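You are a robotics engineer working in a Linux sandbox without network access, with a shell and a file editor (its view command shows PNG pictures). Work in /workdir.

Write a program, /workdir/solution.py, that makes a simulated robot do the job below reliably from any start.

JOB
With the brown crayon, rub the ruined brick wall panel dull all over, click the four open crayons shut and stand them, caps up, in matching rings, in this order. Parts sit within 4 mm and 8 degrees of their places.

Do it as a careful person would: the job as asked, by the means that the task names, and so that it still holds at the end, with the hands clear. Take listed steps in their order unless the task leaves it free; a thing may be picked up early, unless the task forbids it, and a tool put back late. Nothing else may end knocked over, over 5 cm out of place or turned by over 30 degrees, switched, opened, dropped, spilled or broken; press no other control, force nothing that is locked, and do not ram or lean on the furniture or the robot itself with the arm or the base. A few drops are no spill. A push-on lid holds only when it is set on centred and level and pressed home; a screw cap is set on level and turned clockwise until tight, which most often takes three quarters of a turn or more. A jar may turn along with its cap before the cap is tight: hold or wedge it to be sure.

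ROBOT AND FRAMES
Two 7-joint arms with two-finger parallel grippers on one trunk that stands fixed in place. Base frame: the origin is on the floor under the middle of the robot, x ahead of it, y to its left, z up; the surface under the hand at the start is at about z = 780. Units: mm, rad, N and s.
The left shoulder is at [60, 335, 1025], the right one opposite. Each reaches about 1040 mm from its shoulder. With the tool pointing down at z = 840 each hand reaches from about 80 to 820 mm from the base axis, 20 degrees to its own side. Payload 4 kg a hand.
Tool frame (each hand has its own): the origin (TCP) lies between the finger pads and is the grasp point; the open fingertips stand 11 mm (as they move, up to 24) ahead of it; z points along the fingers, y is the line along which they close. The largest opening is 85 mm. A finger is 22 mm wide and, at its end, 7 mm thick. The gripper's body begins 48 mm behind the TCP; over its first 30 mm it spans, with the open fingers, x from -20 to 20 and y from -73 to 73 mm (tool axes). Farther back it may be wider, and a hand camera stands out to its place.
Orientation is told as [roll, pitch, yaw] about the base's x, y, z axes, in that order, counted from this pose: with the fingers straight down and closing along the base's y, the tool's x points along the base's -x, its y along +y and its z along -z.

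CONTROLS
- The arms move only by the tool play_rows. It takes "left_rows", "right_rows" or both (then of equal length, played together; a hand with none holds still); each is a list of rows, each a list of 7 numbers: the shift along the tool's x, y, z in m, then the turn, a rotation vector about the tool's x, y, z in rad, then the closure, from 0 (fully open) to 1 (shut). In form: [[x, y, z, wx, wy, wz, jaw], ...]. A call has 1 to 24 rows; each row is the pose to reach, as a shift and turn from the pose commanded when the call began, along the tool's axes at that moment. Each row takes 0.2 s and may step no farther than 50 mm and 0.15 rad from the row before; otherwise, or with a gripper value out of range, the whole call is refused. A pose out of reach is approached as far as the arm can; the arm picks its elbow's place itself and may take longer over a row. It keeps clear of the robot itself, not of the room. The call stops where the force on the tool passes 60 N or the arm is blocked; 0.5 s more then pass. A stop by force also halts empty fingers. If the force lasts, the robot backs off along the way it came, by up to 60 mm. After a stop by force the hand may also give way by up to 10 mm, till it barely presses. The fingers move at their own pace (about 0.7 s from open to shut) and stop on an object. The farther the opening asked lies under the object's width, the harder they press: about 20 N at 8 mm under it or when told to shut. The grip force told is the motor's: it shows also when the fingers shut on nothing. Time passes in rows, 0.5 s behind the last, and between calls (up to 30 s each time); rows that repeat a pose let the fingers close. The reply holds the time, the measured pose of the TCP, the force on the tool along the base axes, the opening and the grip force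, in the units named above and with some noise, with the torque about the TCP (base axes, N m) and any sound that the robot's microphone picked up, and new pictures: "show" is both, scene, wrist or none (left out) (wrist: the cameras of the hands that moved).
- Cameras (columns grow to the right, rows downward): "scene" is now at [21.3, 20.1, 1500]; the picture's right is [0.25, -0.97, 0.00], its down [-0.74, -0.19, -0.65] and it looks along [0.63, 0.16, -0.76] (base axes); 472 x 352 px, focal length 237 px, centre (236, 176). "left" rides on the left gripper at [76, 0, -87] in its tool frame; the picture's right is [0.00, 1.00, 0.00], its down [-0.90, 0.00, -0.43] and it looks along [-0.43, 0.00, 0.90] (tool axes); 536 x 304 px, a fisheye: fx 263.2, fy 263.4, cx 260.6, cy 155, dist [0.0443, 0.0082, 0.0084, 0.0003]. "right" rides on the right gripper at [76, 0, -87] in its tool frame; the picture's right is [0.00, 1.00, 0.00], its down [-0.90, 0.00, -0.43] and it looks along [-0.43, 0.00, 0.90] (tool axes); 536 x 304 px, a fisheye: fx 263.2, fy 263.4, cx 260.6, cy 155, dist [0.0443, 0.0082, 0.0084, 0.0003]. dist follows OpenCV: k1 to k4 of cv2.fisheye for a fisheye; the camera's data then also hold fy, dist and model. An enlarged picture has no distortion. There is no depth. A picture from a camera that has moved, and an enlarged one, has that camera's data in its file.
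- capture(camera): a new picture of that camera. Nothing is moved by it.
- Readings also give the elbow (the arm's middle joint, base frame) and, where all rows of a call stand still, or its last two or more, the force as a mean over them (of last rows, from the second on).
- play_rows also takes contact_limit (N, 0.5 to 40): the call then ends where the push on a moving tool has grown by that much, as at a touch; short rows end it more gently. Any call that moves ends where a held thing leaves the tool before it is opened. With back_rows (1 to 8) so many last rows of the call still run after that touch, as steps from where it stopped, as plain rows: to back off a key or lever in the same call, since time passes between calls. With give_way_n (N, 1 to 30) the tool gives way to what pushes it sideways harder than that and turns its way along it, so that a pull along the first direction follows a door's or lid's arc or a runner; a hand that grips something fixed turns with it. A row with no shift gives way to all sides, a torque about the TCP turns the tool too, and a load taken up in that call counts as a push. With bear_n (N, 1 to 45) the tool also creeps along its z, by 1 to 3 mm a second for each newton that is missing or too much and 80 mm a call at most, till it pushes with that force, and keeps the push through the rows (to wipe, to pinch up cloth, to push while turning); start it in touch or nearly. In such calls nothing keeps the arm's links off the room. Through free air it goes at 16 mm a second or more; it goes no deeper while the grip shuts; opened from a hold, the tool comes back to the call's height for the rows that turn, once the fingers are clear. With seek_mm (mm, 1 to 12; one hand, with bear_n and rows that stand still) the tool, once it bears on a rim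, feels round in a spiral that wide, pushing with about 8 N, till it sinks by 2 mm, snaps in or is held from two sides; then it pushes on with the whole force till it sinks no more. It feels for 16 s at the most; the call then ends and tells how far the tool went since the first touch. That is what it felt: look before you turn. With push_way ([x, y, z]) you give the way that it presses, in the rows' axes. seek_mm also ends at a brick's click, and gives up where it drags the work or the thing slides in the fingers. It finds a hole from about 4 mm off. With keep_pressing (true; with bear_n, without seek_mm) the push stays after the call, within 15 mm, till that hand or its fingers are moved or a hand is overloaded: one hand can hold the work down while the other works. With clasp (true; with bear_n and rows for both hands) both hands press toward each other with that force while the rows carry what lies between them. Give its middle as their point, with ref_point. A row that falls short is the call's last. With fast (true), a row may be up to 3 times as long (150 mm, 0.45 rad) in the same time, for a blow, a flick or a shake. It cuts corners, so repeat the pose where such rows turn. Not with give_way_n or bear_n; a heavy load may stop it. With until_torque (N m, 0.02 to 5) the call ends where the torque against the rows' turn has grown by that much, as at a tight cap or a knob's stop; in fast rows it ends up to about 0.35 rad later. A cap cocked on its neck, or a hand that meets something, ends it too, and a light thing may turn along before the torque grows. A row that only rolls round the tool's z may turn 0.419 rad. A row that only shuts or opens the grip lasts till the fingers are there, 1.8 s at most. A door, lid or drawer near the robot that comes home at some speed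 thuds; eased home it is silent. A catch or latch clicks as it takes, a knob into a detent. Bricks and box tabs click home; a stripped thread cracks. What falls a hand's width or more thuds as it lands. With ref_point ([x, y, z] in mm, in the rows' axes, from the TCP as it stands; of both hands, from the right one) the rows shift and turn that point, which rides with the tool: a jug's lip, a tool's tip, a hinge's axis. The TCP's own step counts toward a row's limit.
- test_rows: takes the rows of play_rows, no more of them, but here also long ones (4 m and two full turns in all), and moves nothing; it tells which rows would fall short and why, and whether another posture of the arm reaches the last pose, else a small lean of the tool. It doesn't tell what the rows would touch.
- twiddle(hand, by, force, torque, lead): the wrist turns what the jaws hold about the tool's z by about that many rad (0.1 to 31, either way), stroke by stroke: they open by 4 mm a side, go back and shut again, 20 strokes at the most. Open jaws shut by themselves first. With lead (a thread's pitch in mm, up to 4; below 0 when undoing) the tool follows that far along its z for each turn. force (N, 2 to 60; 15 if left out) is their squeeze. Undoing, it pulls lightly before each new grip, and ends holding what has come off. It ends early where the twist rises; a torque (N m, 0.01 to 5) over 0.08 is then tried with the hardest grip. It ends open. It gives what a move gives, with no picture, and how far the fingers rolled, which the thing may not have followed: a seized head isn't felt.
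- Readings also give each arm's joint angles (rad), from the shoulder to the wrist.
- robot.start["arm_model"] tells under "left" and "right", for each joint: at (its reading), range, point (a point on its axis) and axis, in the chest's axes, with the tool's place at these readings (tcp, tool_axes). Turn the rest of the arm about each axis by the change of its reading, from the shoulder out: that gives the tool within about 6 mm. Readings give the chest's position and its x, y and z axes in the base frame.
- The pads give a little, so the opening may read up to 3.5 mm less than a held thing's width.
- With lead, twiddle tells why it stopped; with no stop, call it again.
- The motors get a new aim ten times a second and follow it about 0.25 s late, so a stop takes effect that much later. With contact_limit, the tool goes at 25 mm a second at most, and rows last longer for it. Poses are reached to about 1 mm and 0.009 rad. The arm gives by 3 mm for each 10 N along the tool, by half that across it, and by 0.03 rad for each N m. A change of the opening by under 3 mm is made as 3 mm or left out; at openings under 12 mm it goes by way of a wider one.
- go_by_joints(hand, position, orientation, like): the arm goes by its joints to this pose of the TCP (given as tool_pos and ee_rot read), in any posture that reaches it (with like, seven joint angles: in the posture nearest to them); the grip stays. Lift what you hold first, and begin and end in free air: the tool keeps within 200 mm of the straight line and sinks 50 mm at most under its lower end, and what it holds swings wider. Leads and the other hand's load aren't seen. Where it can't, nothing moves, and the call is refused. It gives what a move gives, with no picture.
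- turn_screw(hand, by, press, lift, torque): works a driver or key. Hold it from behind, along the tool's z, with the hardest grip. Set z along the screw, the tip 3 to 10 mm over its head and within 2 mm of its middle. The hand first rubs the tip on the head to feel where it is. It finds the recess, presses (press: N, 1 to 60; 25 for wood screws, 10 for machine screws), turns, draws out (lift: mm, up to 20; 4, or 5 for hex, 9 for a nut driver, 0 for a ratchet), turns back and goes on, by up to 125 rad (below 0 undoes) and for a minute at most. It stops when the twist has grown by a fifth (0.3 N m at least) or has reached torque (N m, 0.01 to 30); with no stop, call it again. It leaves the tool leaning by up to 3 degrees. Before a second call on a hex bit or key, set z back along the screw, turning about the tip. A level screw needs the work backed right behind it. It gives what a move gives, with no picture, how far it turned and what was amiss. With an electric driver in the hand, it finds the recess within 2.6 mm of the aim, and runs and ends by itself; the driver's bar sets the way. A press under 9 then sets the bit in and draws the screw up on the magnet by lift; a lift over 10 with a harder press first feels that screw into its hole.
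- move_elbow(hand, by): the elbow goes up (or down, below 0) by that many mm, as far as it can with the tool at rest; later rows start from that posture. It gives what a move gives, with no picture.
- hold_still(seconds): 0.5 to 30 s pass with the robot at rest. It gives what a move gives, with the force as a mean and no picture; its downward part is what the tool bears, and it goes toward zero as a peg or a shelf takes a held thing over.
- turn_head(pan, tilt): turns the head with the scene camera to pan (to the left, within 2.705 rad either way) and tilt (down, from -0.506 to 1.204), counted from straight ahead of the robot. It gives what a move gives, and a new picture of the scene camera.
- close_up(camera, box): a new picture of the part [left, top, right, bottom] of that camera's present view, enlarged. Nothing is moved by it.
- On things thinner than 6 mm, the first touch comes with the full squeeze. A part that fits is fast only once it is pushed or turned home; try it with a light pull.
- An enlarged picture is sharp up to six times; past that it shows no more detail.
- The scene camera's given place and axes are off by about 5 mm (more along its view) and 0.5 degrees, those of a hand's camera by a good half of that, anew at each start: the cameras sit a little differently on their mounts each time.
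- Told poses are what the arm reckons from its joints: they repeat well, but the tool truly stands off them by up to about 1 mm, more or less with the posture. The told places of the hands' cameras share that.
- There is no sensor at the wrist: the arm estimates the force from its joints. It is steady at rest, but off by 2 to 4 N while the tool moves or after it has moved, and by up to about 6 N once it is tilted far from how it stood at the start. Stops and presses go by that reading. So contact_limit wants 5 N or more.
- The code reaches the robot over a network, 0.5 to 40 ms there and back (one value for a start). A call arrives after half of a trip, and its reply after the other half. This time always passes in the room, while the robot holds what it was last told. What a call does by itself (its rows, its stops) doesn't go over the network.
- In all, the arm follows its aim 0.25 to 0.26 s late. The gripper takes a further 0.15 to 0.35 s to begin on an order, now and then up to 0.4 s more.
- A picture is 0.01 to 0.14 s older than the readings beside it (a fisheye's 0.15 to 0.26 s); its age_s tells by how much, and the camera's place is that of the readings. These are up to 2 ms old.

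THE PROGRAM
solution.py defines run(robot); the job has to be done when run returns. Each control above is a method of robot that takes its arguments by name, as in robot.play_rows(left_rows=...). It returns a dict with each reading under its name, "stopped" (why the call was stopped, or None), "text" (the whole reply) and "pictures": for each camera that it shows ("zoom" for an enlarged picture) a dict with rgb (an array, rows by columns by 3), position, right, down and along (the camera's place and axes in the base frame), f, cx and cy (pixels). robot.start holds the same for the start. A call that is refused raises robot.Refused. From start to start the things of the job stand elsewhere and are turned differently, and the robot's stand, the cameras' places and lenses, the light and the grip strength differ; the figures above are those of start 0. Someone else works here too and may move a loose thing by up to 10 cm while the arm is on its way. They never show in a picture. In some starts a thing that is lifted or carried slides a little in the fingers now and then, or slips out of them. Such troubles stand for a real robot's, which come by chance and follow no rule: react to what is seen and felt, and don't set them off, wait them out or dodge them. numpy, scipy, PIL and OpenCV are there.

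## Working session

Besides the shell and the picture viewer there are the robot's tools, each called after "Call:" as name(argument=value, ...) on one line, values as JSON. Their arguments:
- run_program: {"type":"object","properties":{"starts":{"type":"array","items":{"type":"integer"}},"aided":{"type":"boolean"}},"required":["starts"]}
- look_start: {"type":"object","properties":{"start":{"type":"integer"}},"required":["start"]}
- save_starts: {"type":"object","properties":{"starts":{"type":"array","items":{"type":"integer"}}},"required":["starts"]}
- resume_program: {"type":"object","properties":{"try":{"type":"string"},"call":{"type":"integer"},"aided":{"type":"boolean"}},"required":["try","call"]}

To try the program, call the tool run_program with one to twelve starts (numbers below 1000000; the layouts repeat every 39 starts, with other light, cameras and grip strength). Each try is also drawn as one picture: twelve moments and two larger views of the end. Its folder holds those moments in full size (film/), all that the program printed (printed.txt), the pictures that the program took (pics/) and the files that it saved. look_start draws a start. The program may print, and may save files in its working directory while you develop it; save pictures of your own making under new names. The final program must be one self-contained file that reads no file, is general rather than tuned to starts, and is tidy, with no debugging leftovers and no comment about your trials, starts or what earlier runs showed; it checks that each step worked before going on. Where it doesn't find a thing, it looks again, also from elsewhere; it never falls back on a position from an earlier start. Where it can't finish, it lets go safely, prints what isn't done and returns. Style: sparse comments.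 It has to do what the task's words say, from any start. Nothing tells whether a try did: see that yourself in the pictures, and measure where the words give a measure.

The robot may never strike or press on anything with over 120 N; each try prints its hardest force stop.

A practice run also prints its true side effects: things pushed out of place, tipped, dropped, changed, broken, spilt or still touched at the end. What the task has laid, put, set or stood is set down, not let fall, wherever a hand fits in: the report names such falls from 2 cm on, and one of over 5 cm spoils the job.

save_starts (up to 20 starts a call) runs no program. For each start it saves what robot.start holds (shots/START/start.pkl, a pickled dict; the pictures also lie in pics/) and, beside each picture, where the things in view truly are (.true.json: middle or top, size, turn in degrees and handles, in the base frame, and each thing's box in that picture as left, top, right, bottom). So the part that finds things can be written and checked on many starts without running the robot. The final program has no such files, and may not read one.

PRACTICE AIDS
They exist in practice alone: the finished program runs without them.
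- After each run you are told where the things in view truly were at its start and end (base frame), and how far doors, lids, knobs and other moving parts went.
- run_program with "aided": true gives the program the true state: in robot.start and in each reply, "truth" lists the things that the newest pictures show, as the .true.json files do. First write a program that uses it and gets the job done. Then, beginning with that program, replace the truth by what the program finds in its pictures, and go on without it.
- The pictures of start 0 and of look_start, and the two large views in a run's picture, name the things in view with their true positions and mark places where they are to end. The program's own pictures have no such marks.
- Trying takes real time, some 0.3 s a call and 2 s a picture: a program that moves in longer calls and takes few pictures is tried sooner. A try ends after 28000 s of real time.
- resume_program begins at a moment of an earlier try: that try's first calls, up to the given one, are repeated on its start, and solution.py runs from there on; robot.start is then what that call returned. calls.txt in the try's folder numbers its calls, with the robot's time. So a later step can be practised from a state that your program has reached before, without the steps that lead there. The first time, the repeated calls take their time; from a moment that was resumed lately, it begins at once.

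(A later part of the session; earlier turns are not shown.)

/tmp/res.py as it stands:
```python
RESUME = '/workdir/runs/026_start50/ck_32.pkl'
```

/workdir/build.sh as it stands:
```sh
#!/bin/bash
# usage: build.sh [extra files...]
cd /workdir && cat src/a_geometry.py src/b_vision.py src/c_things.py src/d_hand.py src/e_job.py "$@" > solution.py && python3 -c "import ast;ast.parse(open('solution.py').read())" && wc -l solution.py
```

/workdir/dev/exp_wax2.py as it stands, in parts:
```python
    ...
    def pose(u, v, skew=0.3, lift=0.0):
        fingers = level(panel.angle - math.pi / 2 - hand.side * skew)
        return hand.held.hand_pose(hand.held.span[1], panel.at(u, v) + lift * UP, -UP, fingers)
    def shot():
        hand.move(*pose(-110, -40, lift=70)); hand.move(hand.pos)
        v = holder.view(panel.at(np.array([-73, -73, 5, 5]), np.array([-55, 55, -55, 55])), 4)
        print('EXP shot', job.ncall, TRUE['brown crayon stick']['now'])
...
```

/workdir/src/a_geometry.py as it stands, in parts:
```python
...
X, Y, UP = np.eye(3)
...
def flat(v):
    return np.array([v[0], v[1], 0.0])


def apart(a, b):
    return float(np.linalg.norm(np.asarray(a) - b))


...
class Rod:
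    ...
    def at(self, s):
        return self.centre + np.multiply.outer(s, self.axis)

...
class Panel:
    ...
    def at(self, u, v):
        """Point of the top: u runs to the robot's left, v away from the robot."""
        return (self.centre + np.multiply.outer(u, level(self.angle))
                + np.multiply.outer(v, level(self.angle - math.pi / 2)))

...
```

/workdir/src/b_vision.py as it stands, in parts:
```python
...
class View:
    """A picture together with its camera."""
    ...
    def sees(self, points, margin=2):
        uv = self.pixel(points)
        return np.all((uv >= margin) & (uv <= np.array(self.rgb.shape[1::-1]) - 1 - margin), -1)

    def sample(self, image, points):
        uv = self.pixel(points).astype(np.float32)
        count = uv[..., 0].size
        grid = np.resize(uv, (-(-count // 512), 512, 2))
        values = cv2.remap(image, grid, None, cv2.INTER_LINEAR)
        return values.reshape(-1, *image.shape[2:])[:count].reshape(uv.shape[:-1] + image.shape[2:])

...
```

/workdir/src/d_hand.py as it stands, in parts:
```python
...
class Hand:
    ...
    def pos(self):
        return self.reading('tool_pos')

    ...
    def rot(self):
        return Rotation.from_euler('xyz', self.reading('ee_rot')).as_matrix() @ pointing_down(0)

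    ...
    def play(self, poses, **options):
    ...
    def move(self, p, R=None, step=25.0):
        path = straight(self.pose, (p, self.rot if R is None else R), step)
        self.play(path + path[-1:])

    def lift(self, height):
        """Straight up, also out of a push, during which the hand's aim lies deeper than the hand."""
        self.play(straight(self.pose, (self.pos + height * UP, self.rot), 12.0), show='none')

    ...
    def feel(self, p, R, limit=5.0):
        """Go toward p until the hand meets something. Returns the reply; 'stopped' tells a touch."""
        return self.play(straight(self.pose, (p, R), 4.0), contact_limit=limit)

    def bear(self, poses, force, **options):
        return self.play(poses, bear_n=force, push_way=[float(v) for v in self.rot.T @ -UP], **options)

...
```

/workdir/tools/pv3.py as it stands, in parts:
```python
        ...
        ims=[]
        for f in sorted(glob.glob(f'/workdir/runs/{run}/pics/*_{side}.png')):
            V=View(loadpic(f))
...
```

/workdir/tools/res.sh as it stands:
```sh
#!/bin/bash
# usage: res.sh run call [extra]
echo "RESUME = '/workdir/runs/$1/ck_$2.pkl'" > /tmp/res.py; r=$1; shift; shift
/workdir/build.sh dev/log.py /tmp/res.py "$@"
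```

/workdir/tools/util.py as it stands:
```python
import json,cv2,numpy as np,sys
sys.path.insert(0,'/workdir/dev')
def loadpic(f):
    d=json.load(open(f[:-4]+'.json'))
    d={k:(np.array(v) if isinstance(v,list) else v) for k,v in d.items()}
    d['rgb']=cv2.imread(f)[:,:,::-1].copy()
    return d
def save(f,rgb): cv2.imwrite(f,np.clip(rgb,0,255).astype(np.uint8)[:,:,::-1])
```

Call:
resume_program(try="027_start50", call=85, aided=true)

```text
start 50: the program ran to its end; ended at 258 s after 57 calls; force stops 0; side effects: brick panel is still touched; crayon brown is still touched; picture: runs/028_start50/film.png
truly, at the start (base frame, mm): brown crayon middle [530.0, -153.0, 794.0], turned -128.0 degrees; ruined brick wall panel middle [664.0, -95.0, 790.0], turned -104.0 degrees; crayon stand middle [660.0, 145.0, 810.0], turned -90.0 degrees; red crayon middle [555.0, 115.0, 794.0], turned 0.0 degrees; green crayon middle [500.0, 115.0, 794.0], turned 0.0 degrees; yellow crayon middle [775.0, -220.0, 794.0], turned 0.0 degrees; red crayon cap middle [630.0, 40.0, 794.0], turned 90.0 degrees; brown crayon cap middle [630.0, -240.0, 806.0], turned -90.0 degrees; green crayon cap middle [515.0, -10.0, 794.0], turned 90.0 degrees; yellow crayon cap middle [700.0, -210.0, 794.0], turned 90.0 degrees; green crayon twist knob middle [500.0, 167.0, 794.0], turned to 630.0 degrees (shut 0.0, open 1260.0); green crayon stick middle [500.0, 76.0, 794.0], slid to 14.0 (shut 0.0, open 28.0); red crayon twist knob middle [555.0, 167.0, 794.0], turned to 630.0 degrees (shut 0.0, open 1260.0); red crayon stick middle [555.0, 76.0, 794.0], slid to 14.0 (shut 0.0, open 28.0); glazed brick panel middle [525.0, 280.0, 782.0], turned -85.0 degrees; brown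 crayon twist knob middle [497.0, -194.0, 794.0], turned to 1260.0 degrees (shut 0.0, open 1260.0)
truly, at the end (base frame, mm): brown crayon middle [602.0, -189.0, 932.0], turned 3.0 degrees; ruined brick wall panel middle [664.0, -95.0, 790.0], turned -104.0 degrees; crayon stand middle [660.0, 145.0, 810.0], turned -90.0 degrees; red crayon middle [555.0, 115.0, 794.0], turned 0.0 degrees; green crayon middle [500.0, 115.0, 794.0], turned 0.0 degrees; yellow crayon middle [775.0, -220.0, 794.0], turned 0.0 degrees; red crayon cap middle [630.0, 40.0, 794.0], turned 89.0 degrees; brown crayon cap middle [630.0, -240.0, 806.0], turned -90.0 degrees; green crayon cap middle [515.0, -10.0, 794.0], turned 89.0 degrees; yellow crayon cap middle [700.0, -210.0, 794.0], turned 89.0 degrees; brown crayon stick middle [599.0, -189.0, 879.0], slid to 27.6 (shut 0.0, open 28.0); glass craft mat middle [645.0, -50.0, 783.0], turned -90.0 degrees; practice brick panel middle [778.0, -30.0, 788.0], turned -93.0 degrees; red crayon stick middle [555.0, 76.0, 794.0], slid to 14.0 (shut 0.0, open 28.0); weathered brick panel middle [765.0, 110.0, 788.0], turned -86.0 degrees; yellow crayon twist knob middle [775.0, -168.0, 794.0], turned to 630.0 degrees (shut 0.0, open 1260.0)
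truly, parts that move: green crayon twist knob turns from 0 (shut) to 1260 (open) degrees: 630 at the start, 630 to 630 on the way, 630 at the end; green crayon stick slides from 0 (shut) to 28 (open) mm: 14 at the start, 14 to 14 on the way, 14 at the end; red crayon twist knob turns from 0 (shut) to 1260 (open) degrees: 630 at the start, 630 to 630 on the way, 630 at the end; red crayon stick slides from 0 (shut) to 28 (open) mm: 14 at the start, 14 to 14 on the way, 14 at the end; brown crayon twist knob turns from 0 (shut) to 1260 (open) degrees: 1260 at the start, 1243.9 to 1260 on the way, 1243.9 at the end; brown crayon stick slides from 0 (shut) to 28 (open) mm: 28 at the start, 27.6 to 28 on the way, 27.6 at the end; yellow crayon twist knob turns from 0 (shut) to 1260 (open) degrees: 630 at the start, 630 to 630 on the way, 630 at the end; yellow crayon stick slides from 0 (shut) to 28 (open) mm: 14 at the start, 14 to 14 on the way, 14 at the end
EXP shot 88 28.0
[90 154s]   feel right True short [ 0.3  0.2 10.4] z 855.9 F [ 1.3 -3.2  1. ] [ 1.8 -2.1  1.3] 
EXP 1.5 855.9 858.0 [ 1.2 -3.3  1.7]
[94 163s]   feel right True short [ 0.1  0.3 10.3] z 855.8 F [ 0.2 -3.3  1.3] [ 1.3 -2.9  1. ] 
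EXP 2.0 855.8 856.1 [ 1.3 -3.   0.5]
[98 171s]   feel right True short [ 0.2 -0.3 10.4] z 855.9 F [-0.4 -3.5  2. ] [ 1.5 -4.2  1. ] 
EXP 2.5 855.9 855.8 [ 1.7 -3.4  1.5]
[102 180s]   feel right True short [ 0.6  0.2 10.4] z 855.9 F [ 0.6 -2.8  1.8] [ 1.1 -4.2  1.7] 
EXP 3.0 855.9 856.0 [ 0.4 -3.2  1.8]
[106 189s]   feel right True short [ 0.2 -0.1 10.4] z 855.9 F [ 0.4 -3.1  0.2] [ 0.5 -2.4  1.9] 
EXP 4.5 855.9 855.9 [ 1.7 -5.   4.9]
[110 197s]   feel right True short [ 0.3  0.5 10.5] z 856.0 F [ 0.5 -3.2  1.6] [ 0.9 -2.4  2. ] 
EXP 3.0 856.0 855.7 [ 0.7 -4.4  2. ]
EXP shot 115 27.8
[117 208s]   feel right True short [ 0.3 -0.1 10.2] z 855.7 F [ 1.3 -3.7  1.5] [ 1.  -3.1  0.4] 
EXP 1.5 855.7 856.3 [ 1.1 -2.8  1.5]
[121 216s]   feel right True short [-0.2  0.  10.3] z 855.8 F [ 0.3 -3.4  1.9] [ 1.6 -3.3  1.1] 
EXP 2.0 855.8 856.1 [ 1.6 -2.9  2.4]
[125 225s]   feel right True short [-0.1  1.2 10.2] z 855.7 F [ 1.5 -2.4  2.3] [ 0.4 -3.   1.4] 
EXP 2.5 855.7 856.0 [ 1.  -3.2  0.5]
[129 234s]   feel right True short [ 0.5  1.1 10.3] z 855.8 F [ 1.  -3.5  2.5] [ 1.4 -3.4  0.7] 
EXP 3.0 855.8 856.0 [ 2.3 -4.7  2. ]
[133 242s]   feel right True short [-0.2 -0.3 10.5] z 856.0 F [ 1.2 -2.8  2. ] [ 1.2 -4.   1.5] 
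EXP 4.5 856.0 855.8 [ 0.2 -3.9  6.4]
[137 251s]   feel right True short [-0.   0.4 10.2] z 855.7 F [ 1.1 -2.9  2.5] [ 0.7 -3.6  1.3] 
EXP 3.0 855.7 856.0 [ 1.3 -2.1  0.1]
EXP shot 142 27.6
Traceback (most recent call last):
  File "solution.py", line 1658, in run
    tweak(JOB)
    ~~~~~^^^^^
  File "solution.py", line 1693, in tweak
    raise SystemExit
SystemExit
[142 258s] END [] set() set()
```

```bash
cd /workdir; ls runs/028_start50/pics | grep zoom.png | tail -3; cat > tools/pv5.py <<'EOF'
exec(open('/workdir/tools/lib.py').read())
run=sys.argv[1]; n=int(sys.argv[2])
P=Panel(np.array([665.4,-92.6,793.]),math.radians(76.4))
u,v=np.meshgrid(np.arange(15,-78,-0.2),np.arange(58,-58,-0.2))
ims=[]
for f in sorted(glob.glob(f'/workdir/runs/{run}/pics/*_zoom.png'))[-n:]:
    V=View(loadpic(f)); ims.append(V.sample(V.rgb,P.at(u,v)))
L=[np.log(cv2.GaussianBlur(i,(0,0),2)+0.03) for i in ims]
top=[np.uint8(np.clip(i*1.3,0,1)*255) for i in ims]
bot=[np.uint8(np.clip(128+((b-L[0])-np.median(b-L[0]))*700,0,255)) for b in L]
cv2.imwrite('/tmp/pv.png',np.vstack([np.hstack(top),np.hstack(bot)])[:,:,::-1])
EOF
python3 tools/pv5.py 028_start50 3
```

```text
112_zoom.png
144_zoom.png
175_zoom.png
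```

View /tmp/pv.png

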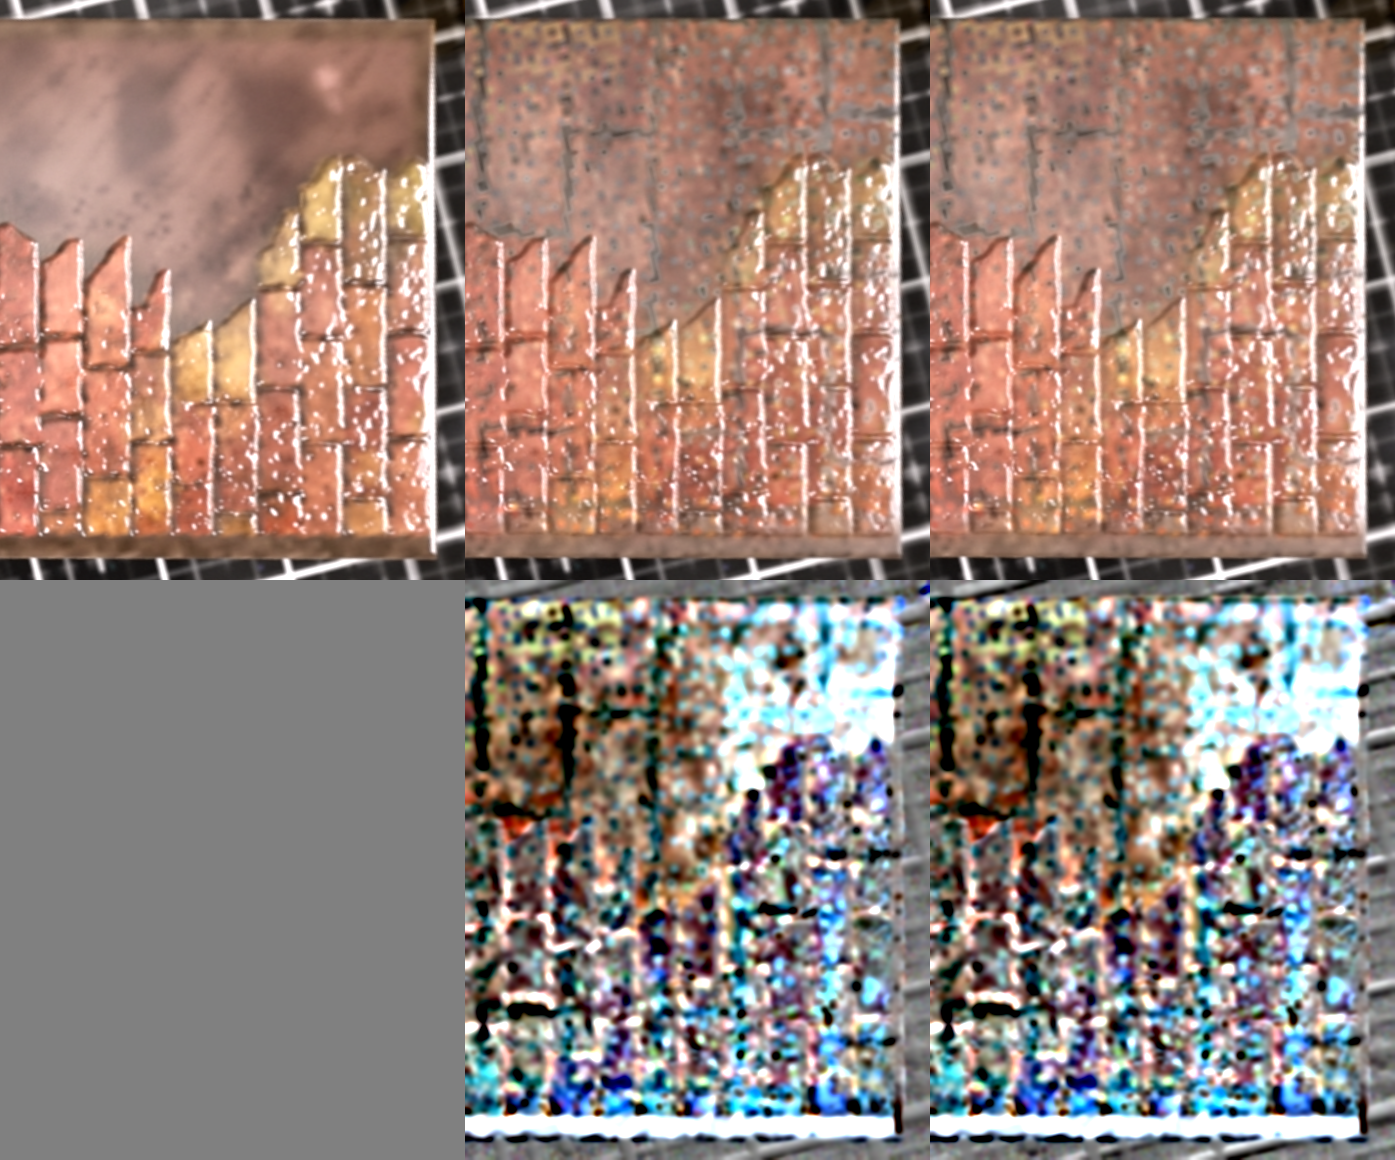

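```bash
cd /workdir && cat > tools/pv5b.py <<'EOF'
exec(open('/workdir/tools/lib.py').read())
P=Panel(np.array([665.4,-92.6,793.]),math.radians(76.4))
u,v=np.meshgrid(np.arange(15,-78,-0.25),np.arange(58,-58,-0.25))
def g(f):
    V=View(loadpic('/workdir/runs/'+f)); return V.sample(V.rgb,P.at(u,v))
a,b=g('028_start50/pics/144_zoom.png'),g('028_start50/pics/175_zoom.png')
L=lambda i:np.log(cv2.GaussianBlur(i,(0,0),3)+0.03)
d=L(b)-L(a); d=np.uint8(np.clip(128+(d-np.median(d))*1500,0,255))
row=[g(f'027_start50/pics/{i}_left.png') for i in (118,128,139,149,159,170,190,210,269)]
row=[d]+[np.uint8(np.clip(i*1.3,0,1)*255) for i in row]
cv2.imwrite('/tmp/pv.png',np.vstack([np.hstack(row[:5]),np.hstack(row[5:])])[:,:,::-1])
EOF
python3 tools/pv5b.py
```

```text
(no output)
```

View /tmp/pv.png

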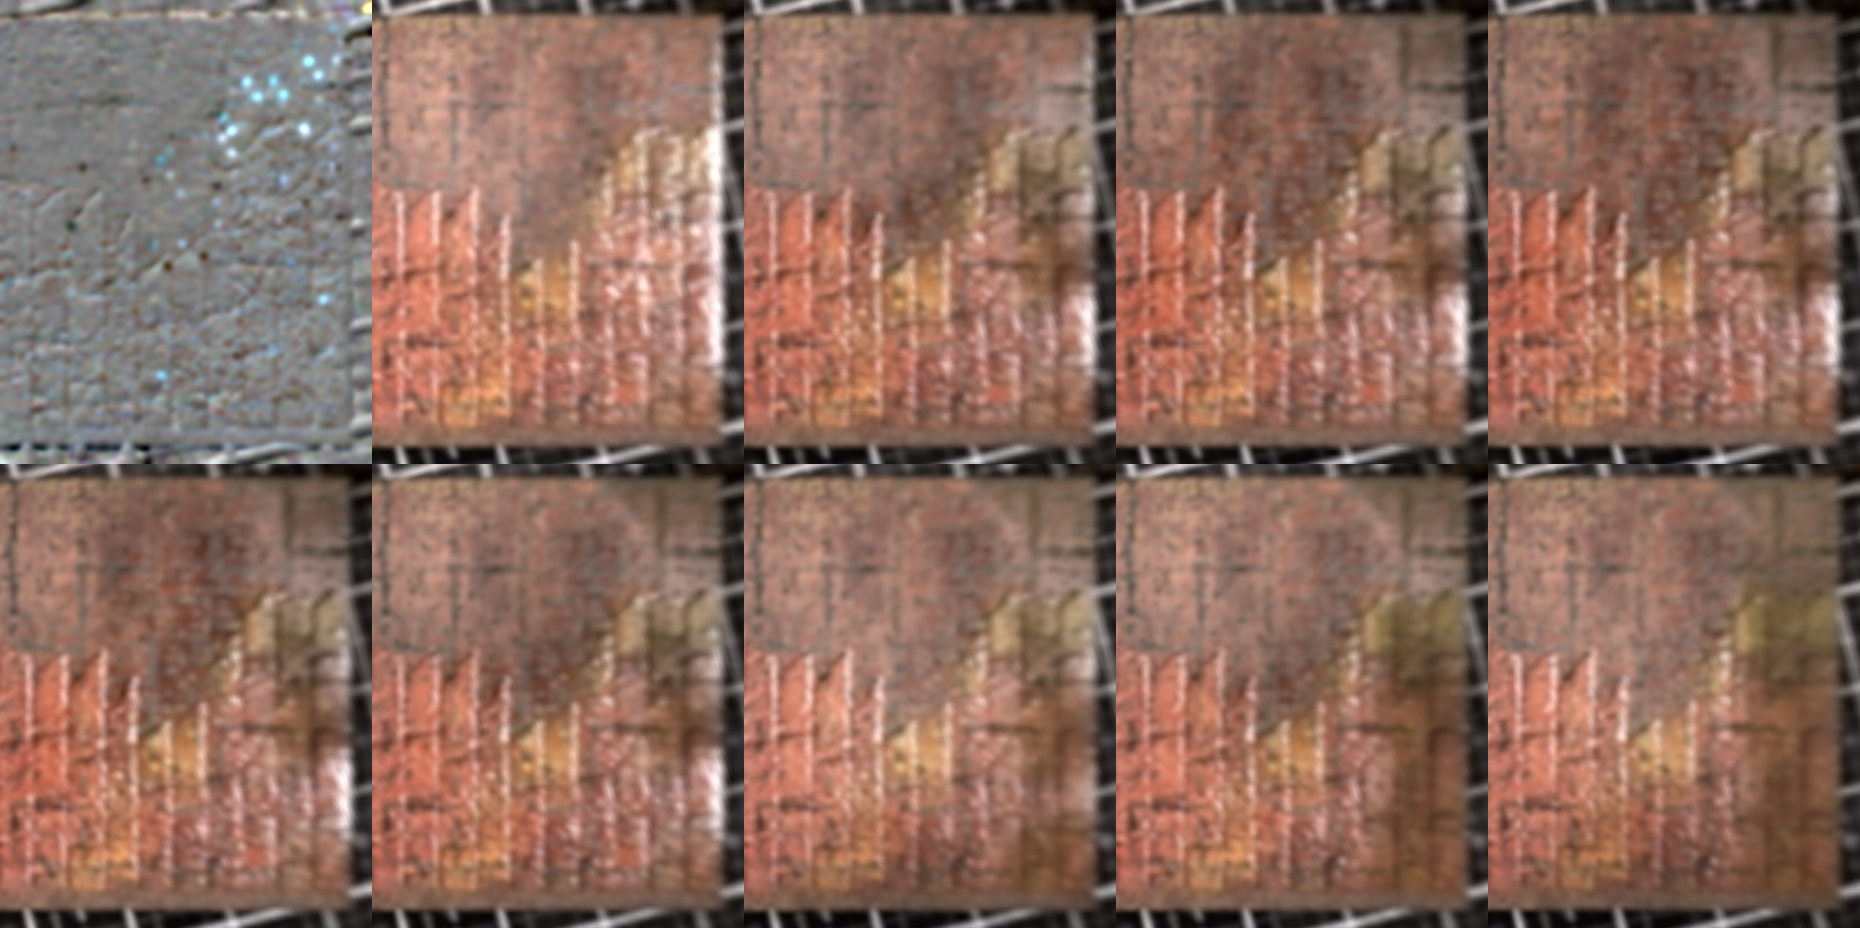

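```bash
cd /workdir && cat tools/pv2.py; ls runs/026_start54/pics | grep -E "(left|right).png" | tr '\n' ' '; grep -E "stays|== rub" runs/026_start54/printed.txt
```

```text
exec(open('/workdir/tools/lib.py').read())
import re,os
rows=[]
for run in sys.argv[1:]:
    t=open(f'/workdir/runs/{run}/printed.txt').read()
    st=re.findall(r'stays \w+ \[\s*(\S+)\s+(\S+)\s+\S+\s*\] (\S+)',t)[-1]
    P=Panel(np.array([float(st[0]),float(st[1]),793.]),math.radians(float(st[2])))
    u,v=np.meshgrid(np.arange(78,-78,-0.45),np.arange(60,-60,-0.45))
    ims=[]
    for f in sorted(glob.glob(f'/workdir/runs/{run}/pics/*_right.png')):
        V=View(loadpic(f))
        if V.eye[2]<950 and apart(V.eye,P.centre)<230 and V.sees(P.centre):
            im=np.uint8(np.clip(V.sample(V.rgb,P.at(u,v))*1.25,0,1)*255).copy()
            cv2.putText(im,run[4:]+' '+os.path.basename(f)[:3],(2,12),0,0.45,(255,255,0),1); ims.append(im)
    ims=(ims+[ims[0]*0]*4)[:4]; rows.append(np.hstack(ims))
cv2.imwrite('/tmp/pv.png',np.vstack(rows)[:,:,::-1])
000_left.png 000_right.png 007_left.png 015_right.png 021_left.png 038_right.png 071_left.png 095_left.png 115_left.png 134_left.png 173_right.png 194_right.png 212_right.png 230_right.png [32 64s] == rub right
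[55 109s] stays True [664.6 -41.  793. ] 76.0 err [0.6 4. ]
[73 159s] stays True [663.6 -45.1 793. ] 76.0 err [-0.4 -0.1]
[89 204s] stays True [663.7 -45.4 793. ] 76.0 err [-0.3 -0.4]
[105 249s] stays True [663.8 -45.4 793. ] 76.0 err [-0.2  0.6]
[117 272s] == rub left
[140 315s] stays True [665.5 -46.2 793. ] 75.6 err [ 1.5 -1.2]
[158 365s] stays True [665.2 -46.2 793. ] 75.7 err [ 1.2 -1.2]
[174 410s] stays True [665.1 -46.3 793. ] 75.7 err [ 1.1 -1.3]
[190 455s] stays True [665.2 -46.4 793. ] 75.7 err [ 1.2 -1.4]
```

View /workdir/runs/027_start50/film.png

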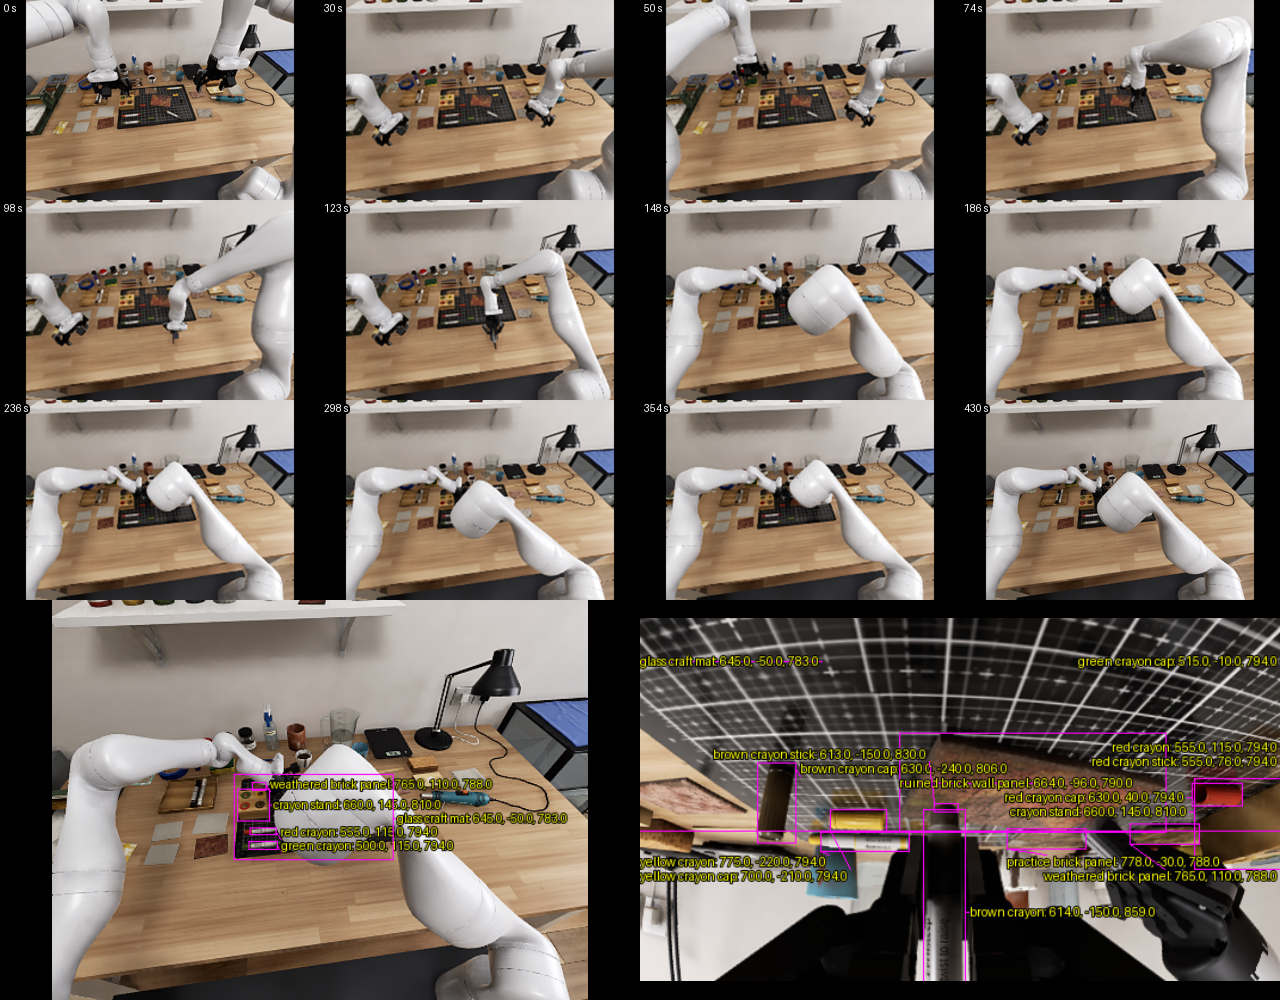

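```bash
cd /workdir && cat > tools/pv6.py <<'EOF'
exec(open('/workdir/tools/lib.py').read())
import re,os
rows=[]
for run in sys.argv[1:]:
    t=open(f'/workdir/runs/{run}/printed.txt').read()
    st=re.findall(r'stays \w+ \[\s*(\S+)\s+(\S+)\s+\S+\s*\] (\S+)',t)[-1]
    P=Panel(np.array([float(st[0]),float(st[1]),793.]),math.radians(float(st[2])))
    u,v=np.meshgrid(np.arange(78,-78,-0.36),np.arange(60,-60,-0.36))
    for side in ('left','right'):
      ims=[]
      for f in sorted(glob.glob(f'/workdir/runs/{run}/pics/*_{side}.png')):
        V=View(loadpic(f))
        if V.eye[2]<950 and apart(V.eye,P.centre)<230 and V.sees(P.centre):
            im=np.uint8(np.clip(V.sample(V.rgb,P.at(u,v))*1.25,0,1)*255).copy()
            cv2.putText(im,run[4:]+' '+os.path.basename(f)[:5],(2,12),0,0.45,(255,255,0),1); ims.append(im)
      ims=(ims+[ims[0]*0]*4)[:4]; rows.append(np.hstack(ims))
cv2.imwrite('/tmp/pv.png',np.vstack(rows)[:,:,::-1])
EOF
python3 tools/pv6.py 026_start54 026_start50
```

```text
(no output)
```

View /tmp/pv.png

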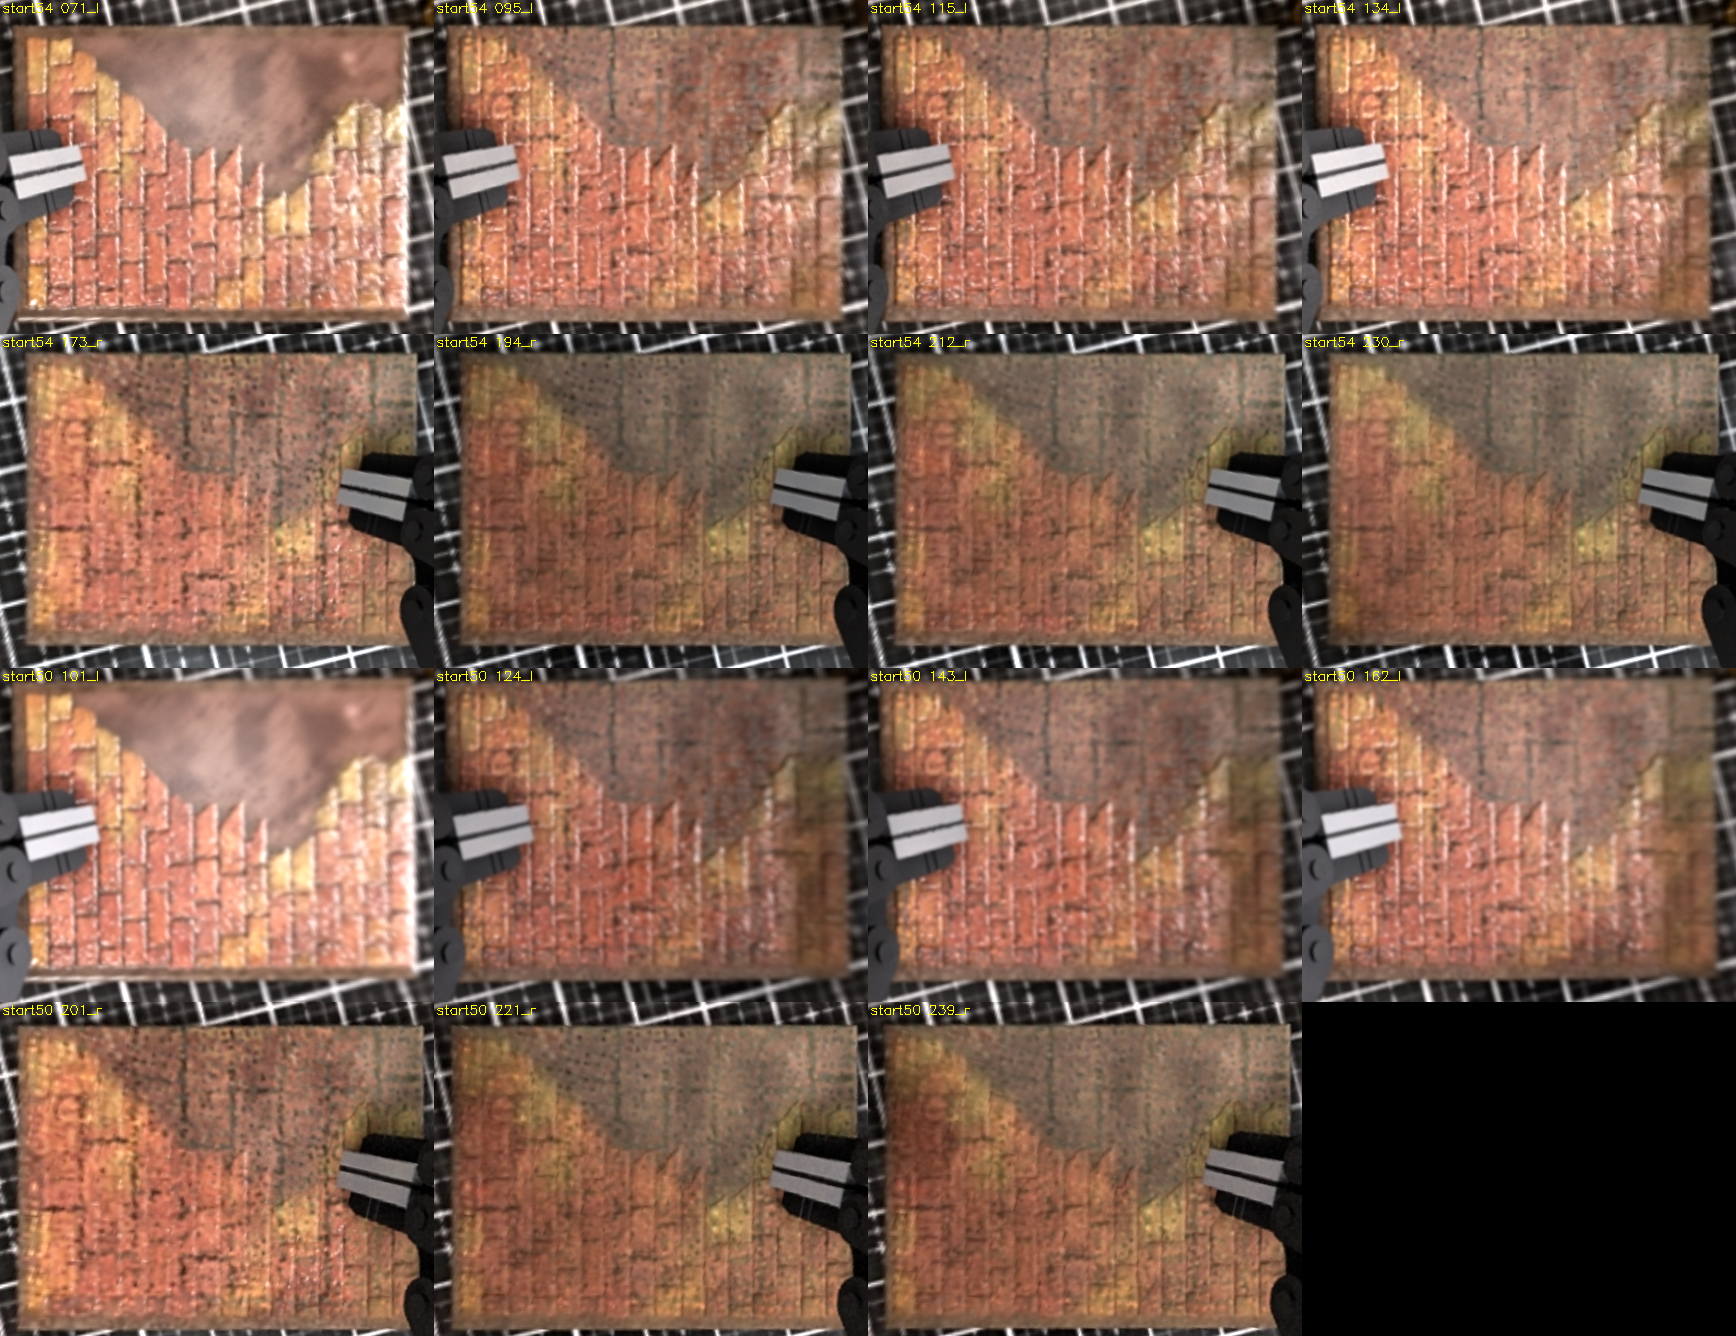

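```bash
cd /workdir && python3 tools/pv3.py 026_start54 026_start52 026_start59 026_start61 026_start63; python3 -c "
import cv2; i=cv2.imread('/tmp/pv.png'); print(i.shape); cv2.imwrite('/tmp/pv.png',cv2.resize(i,None,fx=1.25,fy=1.25))"
```

```text
(925, 1440, 3)
```

View /tmp/pv.png

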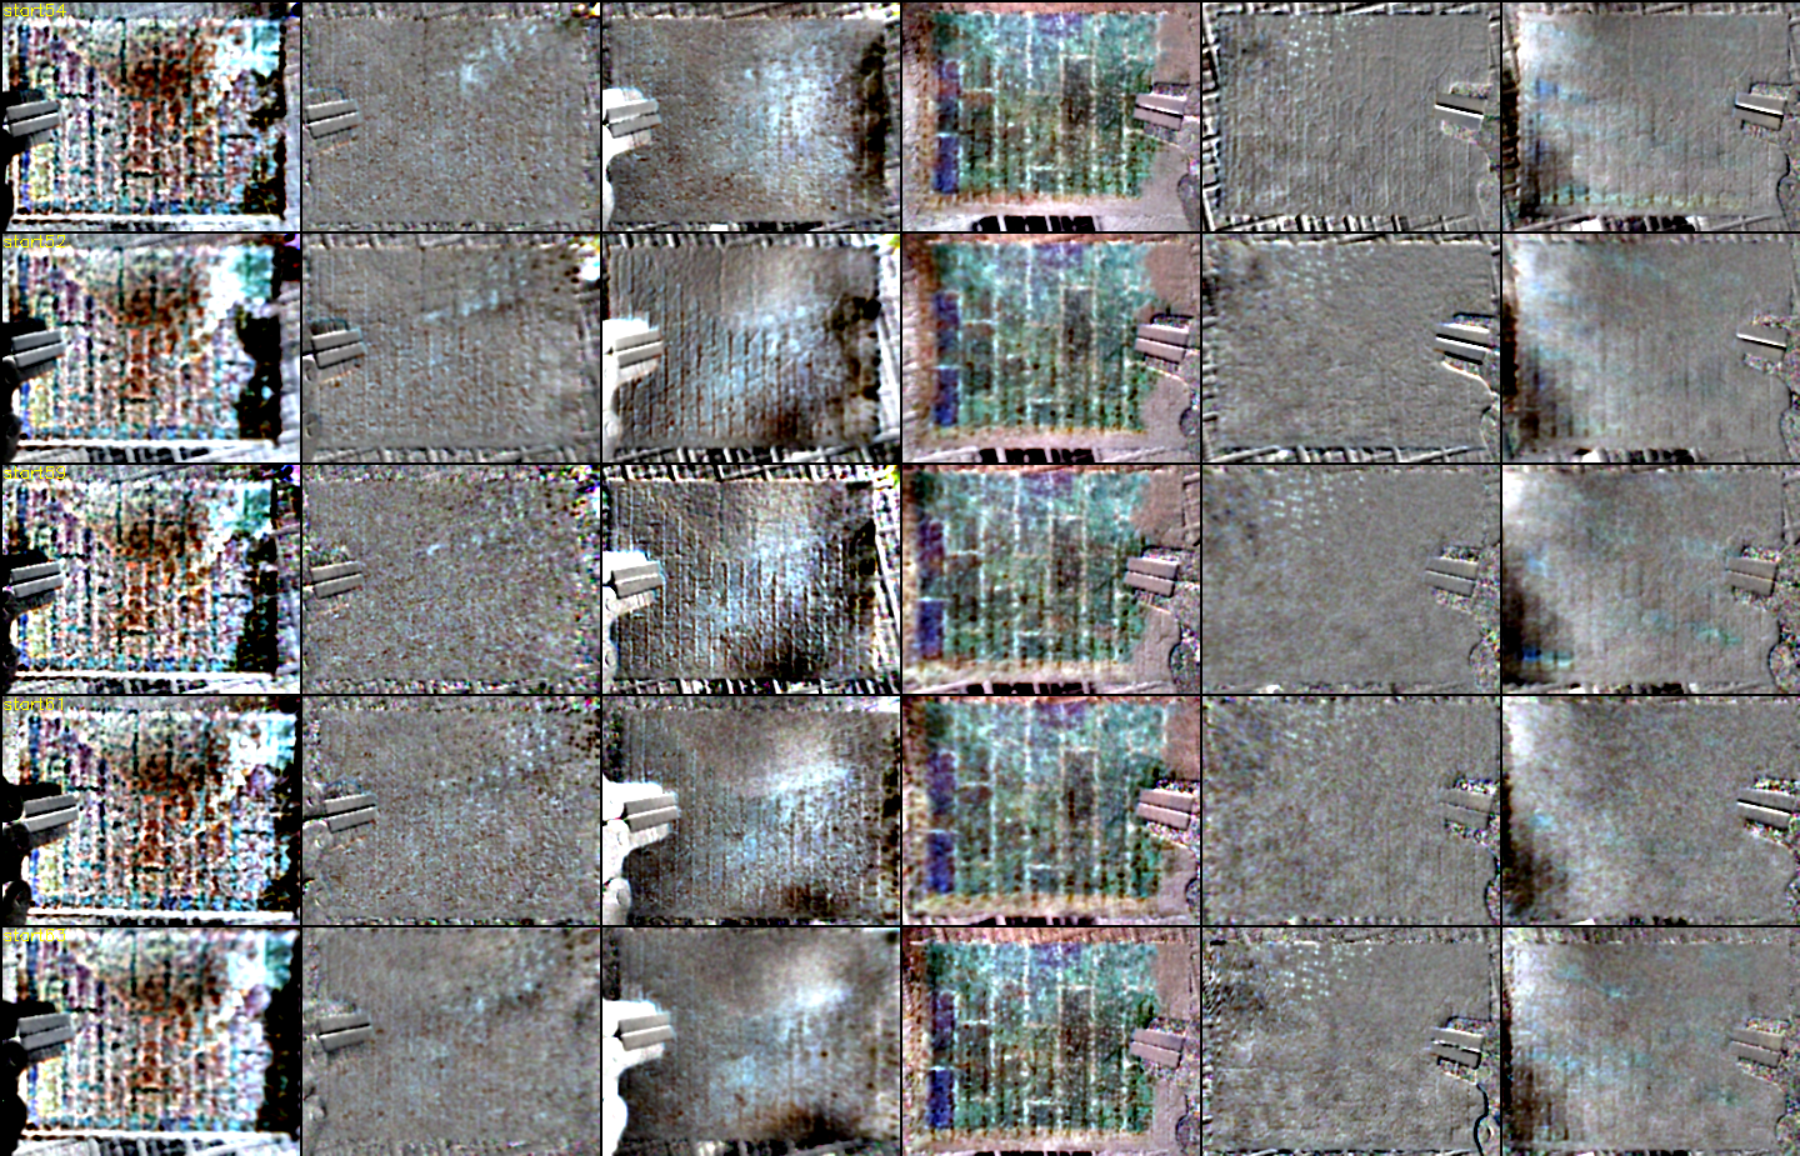

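```bash
cd /workdir && python3 - <<'EOF'
s=open('dev/exp_wax2.py').read()
i=s.index('    plan =')
s=s[:i]+'''    def patch(v0, force, n):
        us = np.linspace(-60, -8, n)
        hand.move(*pose(us[0], v0, lift=6))
        hand.feel(*pose(us[0], v0, lift=-10))
        for k in range(5):
            height = hand.pos[2]
            vs = v0 + 6 * k + np.linspace(0, 6, 2 * n)
            path = [pose(*a) for a in zip(np.r_[us, us[::-1]], vs)]
            hand.play([(flat(p) + height * UP, R) for p, R in path], bear_n=force, push_way=[float(v) for v in hand.rot.T @ -UP])
        hand.lift(10)
    hand.move(*pose(-68, -50, lift=6)); hand.feel(*pose(-68, -50, lift=-10))
    hand.bear([(flat(p) + hand.pos[2] * UP, R) for p, R in (pose(-68 + k, -50) for k in range(10))], 4.0); hand.lift(10)
    shot()
    for rnd in range(4):
        patch(15, 4.5, 12); patch(-45, 2.5, 12)
        shot()
    raise SystemExit
'''
open('dev/exp_wax3.py','w').write(s)
EOF
tools/res.sh 026_start50 32 dev/exp_wax3.py
```

```text
1696 solution.py
```

Call:
resume_program(try="027_start50", call=85, aided=true)

```text
start 50: the program ran to its end; ended at 411 s after 86 calls; force stops 0; side effects: brick panel is still touched; crayon brown is still touched; picture: runs/029_start50/film.png
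truly, at the start (base frame, mm): brown crayon middle [530.0, -153.0, 794.0], turned -128.0 degrees; ruined brick wall panel middle [664.0, -95.0, 790.0], turned -104.0 degrees; crayon stand middle [660.0, 145.0, 810.0], turned -90.0 degrees; red crayon middle [555.0, 115.0, 794.0], turned 0.0 degrees; green crayon middle [500.0, 115.0, 794.0], turned 0.0 degrees; yellow crayon middle [775.0, -220.0, 794.0], turned 0.0 degrees; red crayon cap middle [630.0, 40.0, 794.0], turned 90.0 degrees; brown crayon cap middle [630.0, -240.0, 806.0], turned -90.0 degrees; green crayon cap middle [515.0, -10.0, 794.0], turned 90.0 degrees; yellow crayon cap middle [700.0, -210.0, 794.0], turned 90.0 degrees; green crayon twist knob middle [500.0, 167.0, 794.0], turned to 630.0 degrees (shut 0.0, open 1260.0); green crayon stick middle [500.0, 76.0, 794.0], slid to 14.0 (shut 0.0, open 28.0); red crayon twist knob middle [555.0, 167.0, 794.0], turned to 630.0 degrees (shut 0.0, open 1260.0); red crayon stick middle [555.0, 76.0, 794.0], slid to 14.0 (shut 0.0, open 28.0); glazed brick panel middle [525.0, 280.0, 782.0], turned -85.0 degrees; brown crayon twist knob middle [497.0, -194.0, 794.0], turned to 1260.0 degrees (shut 0.0, open 1260.0)
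truly, at the end (base frame, mm): brown crayon middle [602.0, -189.0, 933.0], turned 3.0 degrees; ruined brick wall panel middle [664.0, -96.0, 790.0], turned -104.0 degrees; crayon stand middle [660.0, 145.0, 810.0], turned -90.0 degrees; red crayon middle [555.0, 115.0, 794.0], turned 0.0 degrees; green crayon middle [500.0, 115.0, 794.0], turned 0.0 degrees; yellow crayon middle [775.0, -220.0, 794.0], turned 0.0 degrees; red crayon cap middle [630.0, 40.0, 794.0], turned 89.0 degrees; brown crayon cap middle [630.0, -240.0, 806.0], turned -90.0 degrees; green crayon cap middle [515.0, -10.0, 794.0], turned 89.0 degrees; yellow crayon cap middle [700.0, -210.0, 794.0], turned 89.0 degrees; brown crayon stick middle [600.0, -189.0, 880.0], slid to 27.3 (shut 0.0, open 28.0); glass craft mat middle [645.0, -50.0, 783.0], turned -90.0 degrees; practice brick panel middle [778.0, -30.0, 788.0], turned -93.0 degrees; red crayon stick middle [555.0, 76.0, 794.0], slid to 14.0 (shut 0.0, open 28.0); weathered brick panel middle [765.0, 110.0, 788.0], turned -86.0 degrees; yellow crayon twist knob middle [775.0, -168.0, 794.0], turned to 630.0 degrees (shut 0.0, open 1260.0)
truly, parts that move: green crayon twist knob turns from 0 (shut) to 1260 (open) degrees: 630 at the start, 630 to 630 on the way, 630 at the end; green crayon stick slides from 0 (shut) to 28 (open) mm: 14 at the start, 14 to 14 on the way, 14 at the end; red crayon twist knob turns from 0 (shut) to 1260 (open) degrees: 630 at the start, 630 to 630 on the way, 630 at the end; red crayon stick slides from 0 (shut) to 28 (open) mm: 14 at the start, 14 to 14 on the way, 14 at the end; brown crayon twist knob turns from 0 (shut) to 1260 (open) degrees: 1260 at the start, 1260 to 1260 on the way, 1260 at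 the end; brown crayon stick slides from 0 (shut) to 28 (open) mm: 28 at the start, 27.3 to 28 on the way, 27.3 at the end; yellow crayon twist knob turns from 0 (shut) to 1260 (open) degrees: 630 at the start, 630 to 630 on the way, 630 at the end; yellow crayon stick slides from 0 (shut) to 28 (open) mm: 14 at the start, 14 to 14 on the way, 14 at the end
EXP shot 88 28.0
[90 153s]   feel right True short [-0.2 -0.1 10.3] z 855.8 F [ 1.2 -2.5  2.5] [ 0.7 -3.4  0.8] 
[91 156s]   bear 855.7/5
EXP shot 95 27.9
[97 162s]   feel right True short [ 0.  -0.1 10.2] z 855.7 F [ 1.2 -3.   1.3] [ 1.7 -2.4  1.7] 
[105 192s]   feel right True short [-0.2  0.3 10.2] z 855.7 F [-0.6 -2.8  1.1] [ 0.6 -2.7  1.5] 
EXP shot 114 27.9
[116 225s]   feel right True short [-0.1  0.3 10.1] z 855.6 F [ 0.4 -4.1  3.3] [ 0.3 -3.1  1.6] 
[124 255s]   feel right True short [-0.3 -0.3 10.3] z 855.8 F [ 1.8 -3.8  3.3] [ 0.3 -2.7  1.1] 
EXP shot 133 27.7
[135 288s]   feel right True short [-0.5  0.5 10.1] z 855.6 F [ 0.3 -3.3  2. ] [ 1.4 -2.8  2.4] 
[143 318s]   feel right True short [-0.2 -1.1 10. ] z 855.5 F [ 0.7 -4.   1.5] [ 0.6 -3.1  3.4] 
EXP shot 152 27.5
[154 351s]   feel right True short [ 1.  -0.5  9.7] z 855.2 F [ 1.7 -3.6  1.4] [ 2.5 -4.1  1.5] 
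[162 381s]   feel right True short [-0.1 -0.1  9.7] z 855.2 F [ 2.4 -3.9  1.3] [ 1.4 -3.8  1.8] 
EXP shot 171 27.3
Traceback (most recent call last):
  File "solution.py", line 1658, in run
    tweak(JOB)
    ~~~~~^^^^^
  File "solution.py", line 1696, in tweak
    raise SystemExit
SystemExit
[171 411s] END [] set() set()
```

```bash
cd /workdir; cat > tools/pv5.py <<'EOF'
exec(open('/workdir/tools/lib.py').read())
run=sys.argv[1]; n=int(sys.argv[2])
P=Panel(np.array([665.4,-92.6,793.]),math.radians(76.4))
u,v=np.meshgrid(np.arange(15,-78,-0.25),np.arange(58,-58,-0.25))
ims=[]
for f in sorted(glob.glob(f'/workdir/runs/{run}/pics/*_zoom.png'))[-n:]:
    V=View(loadpic(f)); ims.append(V.sample(V.rgb,P.at(u,v)))
for k in range(1,len(ims)):
    g=lambda i:cv2.cvtColor(i,cv2.COLOR_RGB2GRAY)
    _,M=cv2.findTransformECC(g(ims[0]),g(ims[k]),np.eye(2,3,dtype=np.float32),cv2.MOTION_EUCLIDEAN)
    ims[k]=cv2.warpAffine(ims[k],M,ims[k].shape[1::-1],flags=cv2.INTER_LINEAR+cv2.WARP_INVERSE_MAP,borderMode=cv2.BORDER_REPLICATE)
L=[np.log(cv2.GaussianBlur(i,(0,0),2)+0.03) for i in ims]
top=[np.uint8(np.clip(i*1.3,0,1)*255) for i in ims]
bot=[np.uint8(np.clip(128+((b-a)-np.median(b-a))*900,0,255)) for a,b in zip(L[:1]+L,L)]
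cv2.imwrite('/tmp/pv.png',np.vstack([np.hstack(top),np.hstack(bot)])[:,:,::-1])
EOF
python3 tools/pv5.py 029_start50 5
```

```text
(no output)
```

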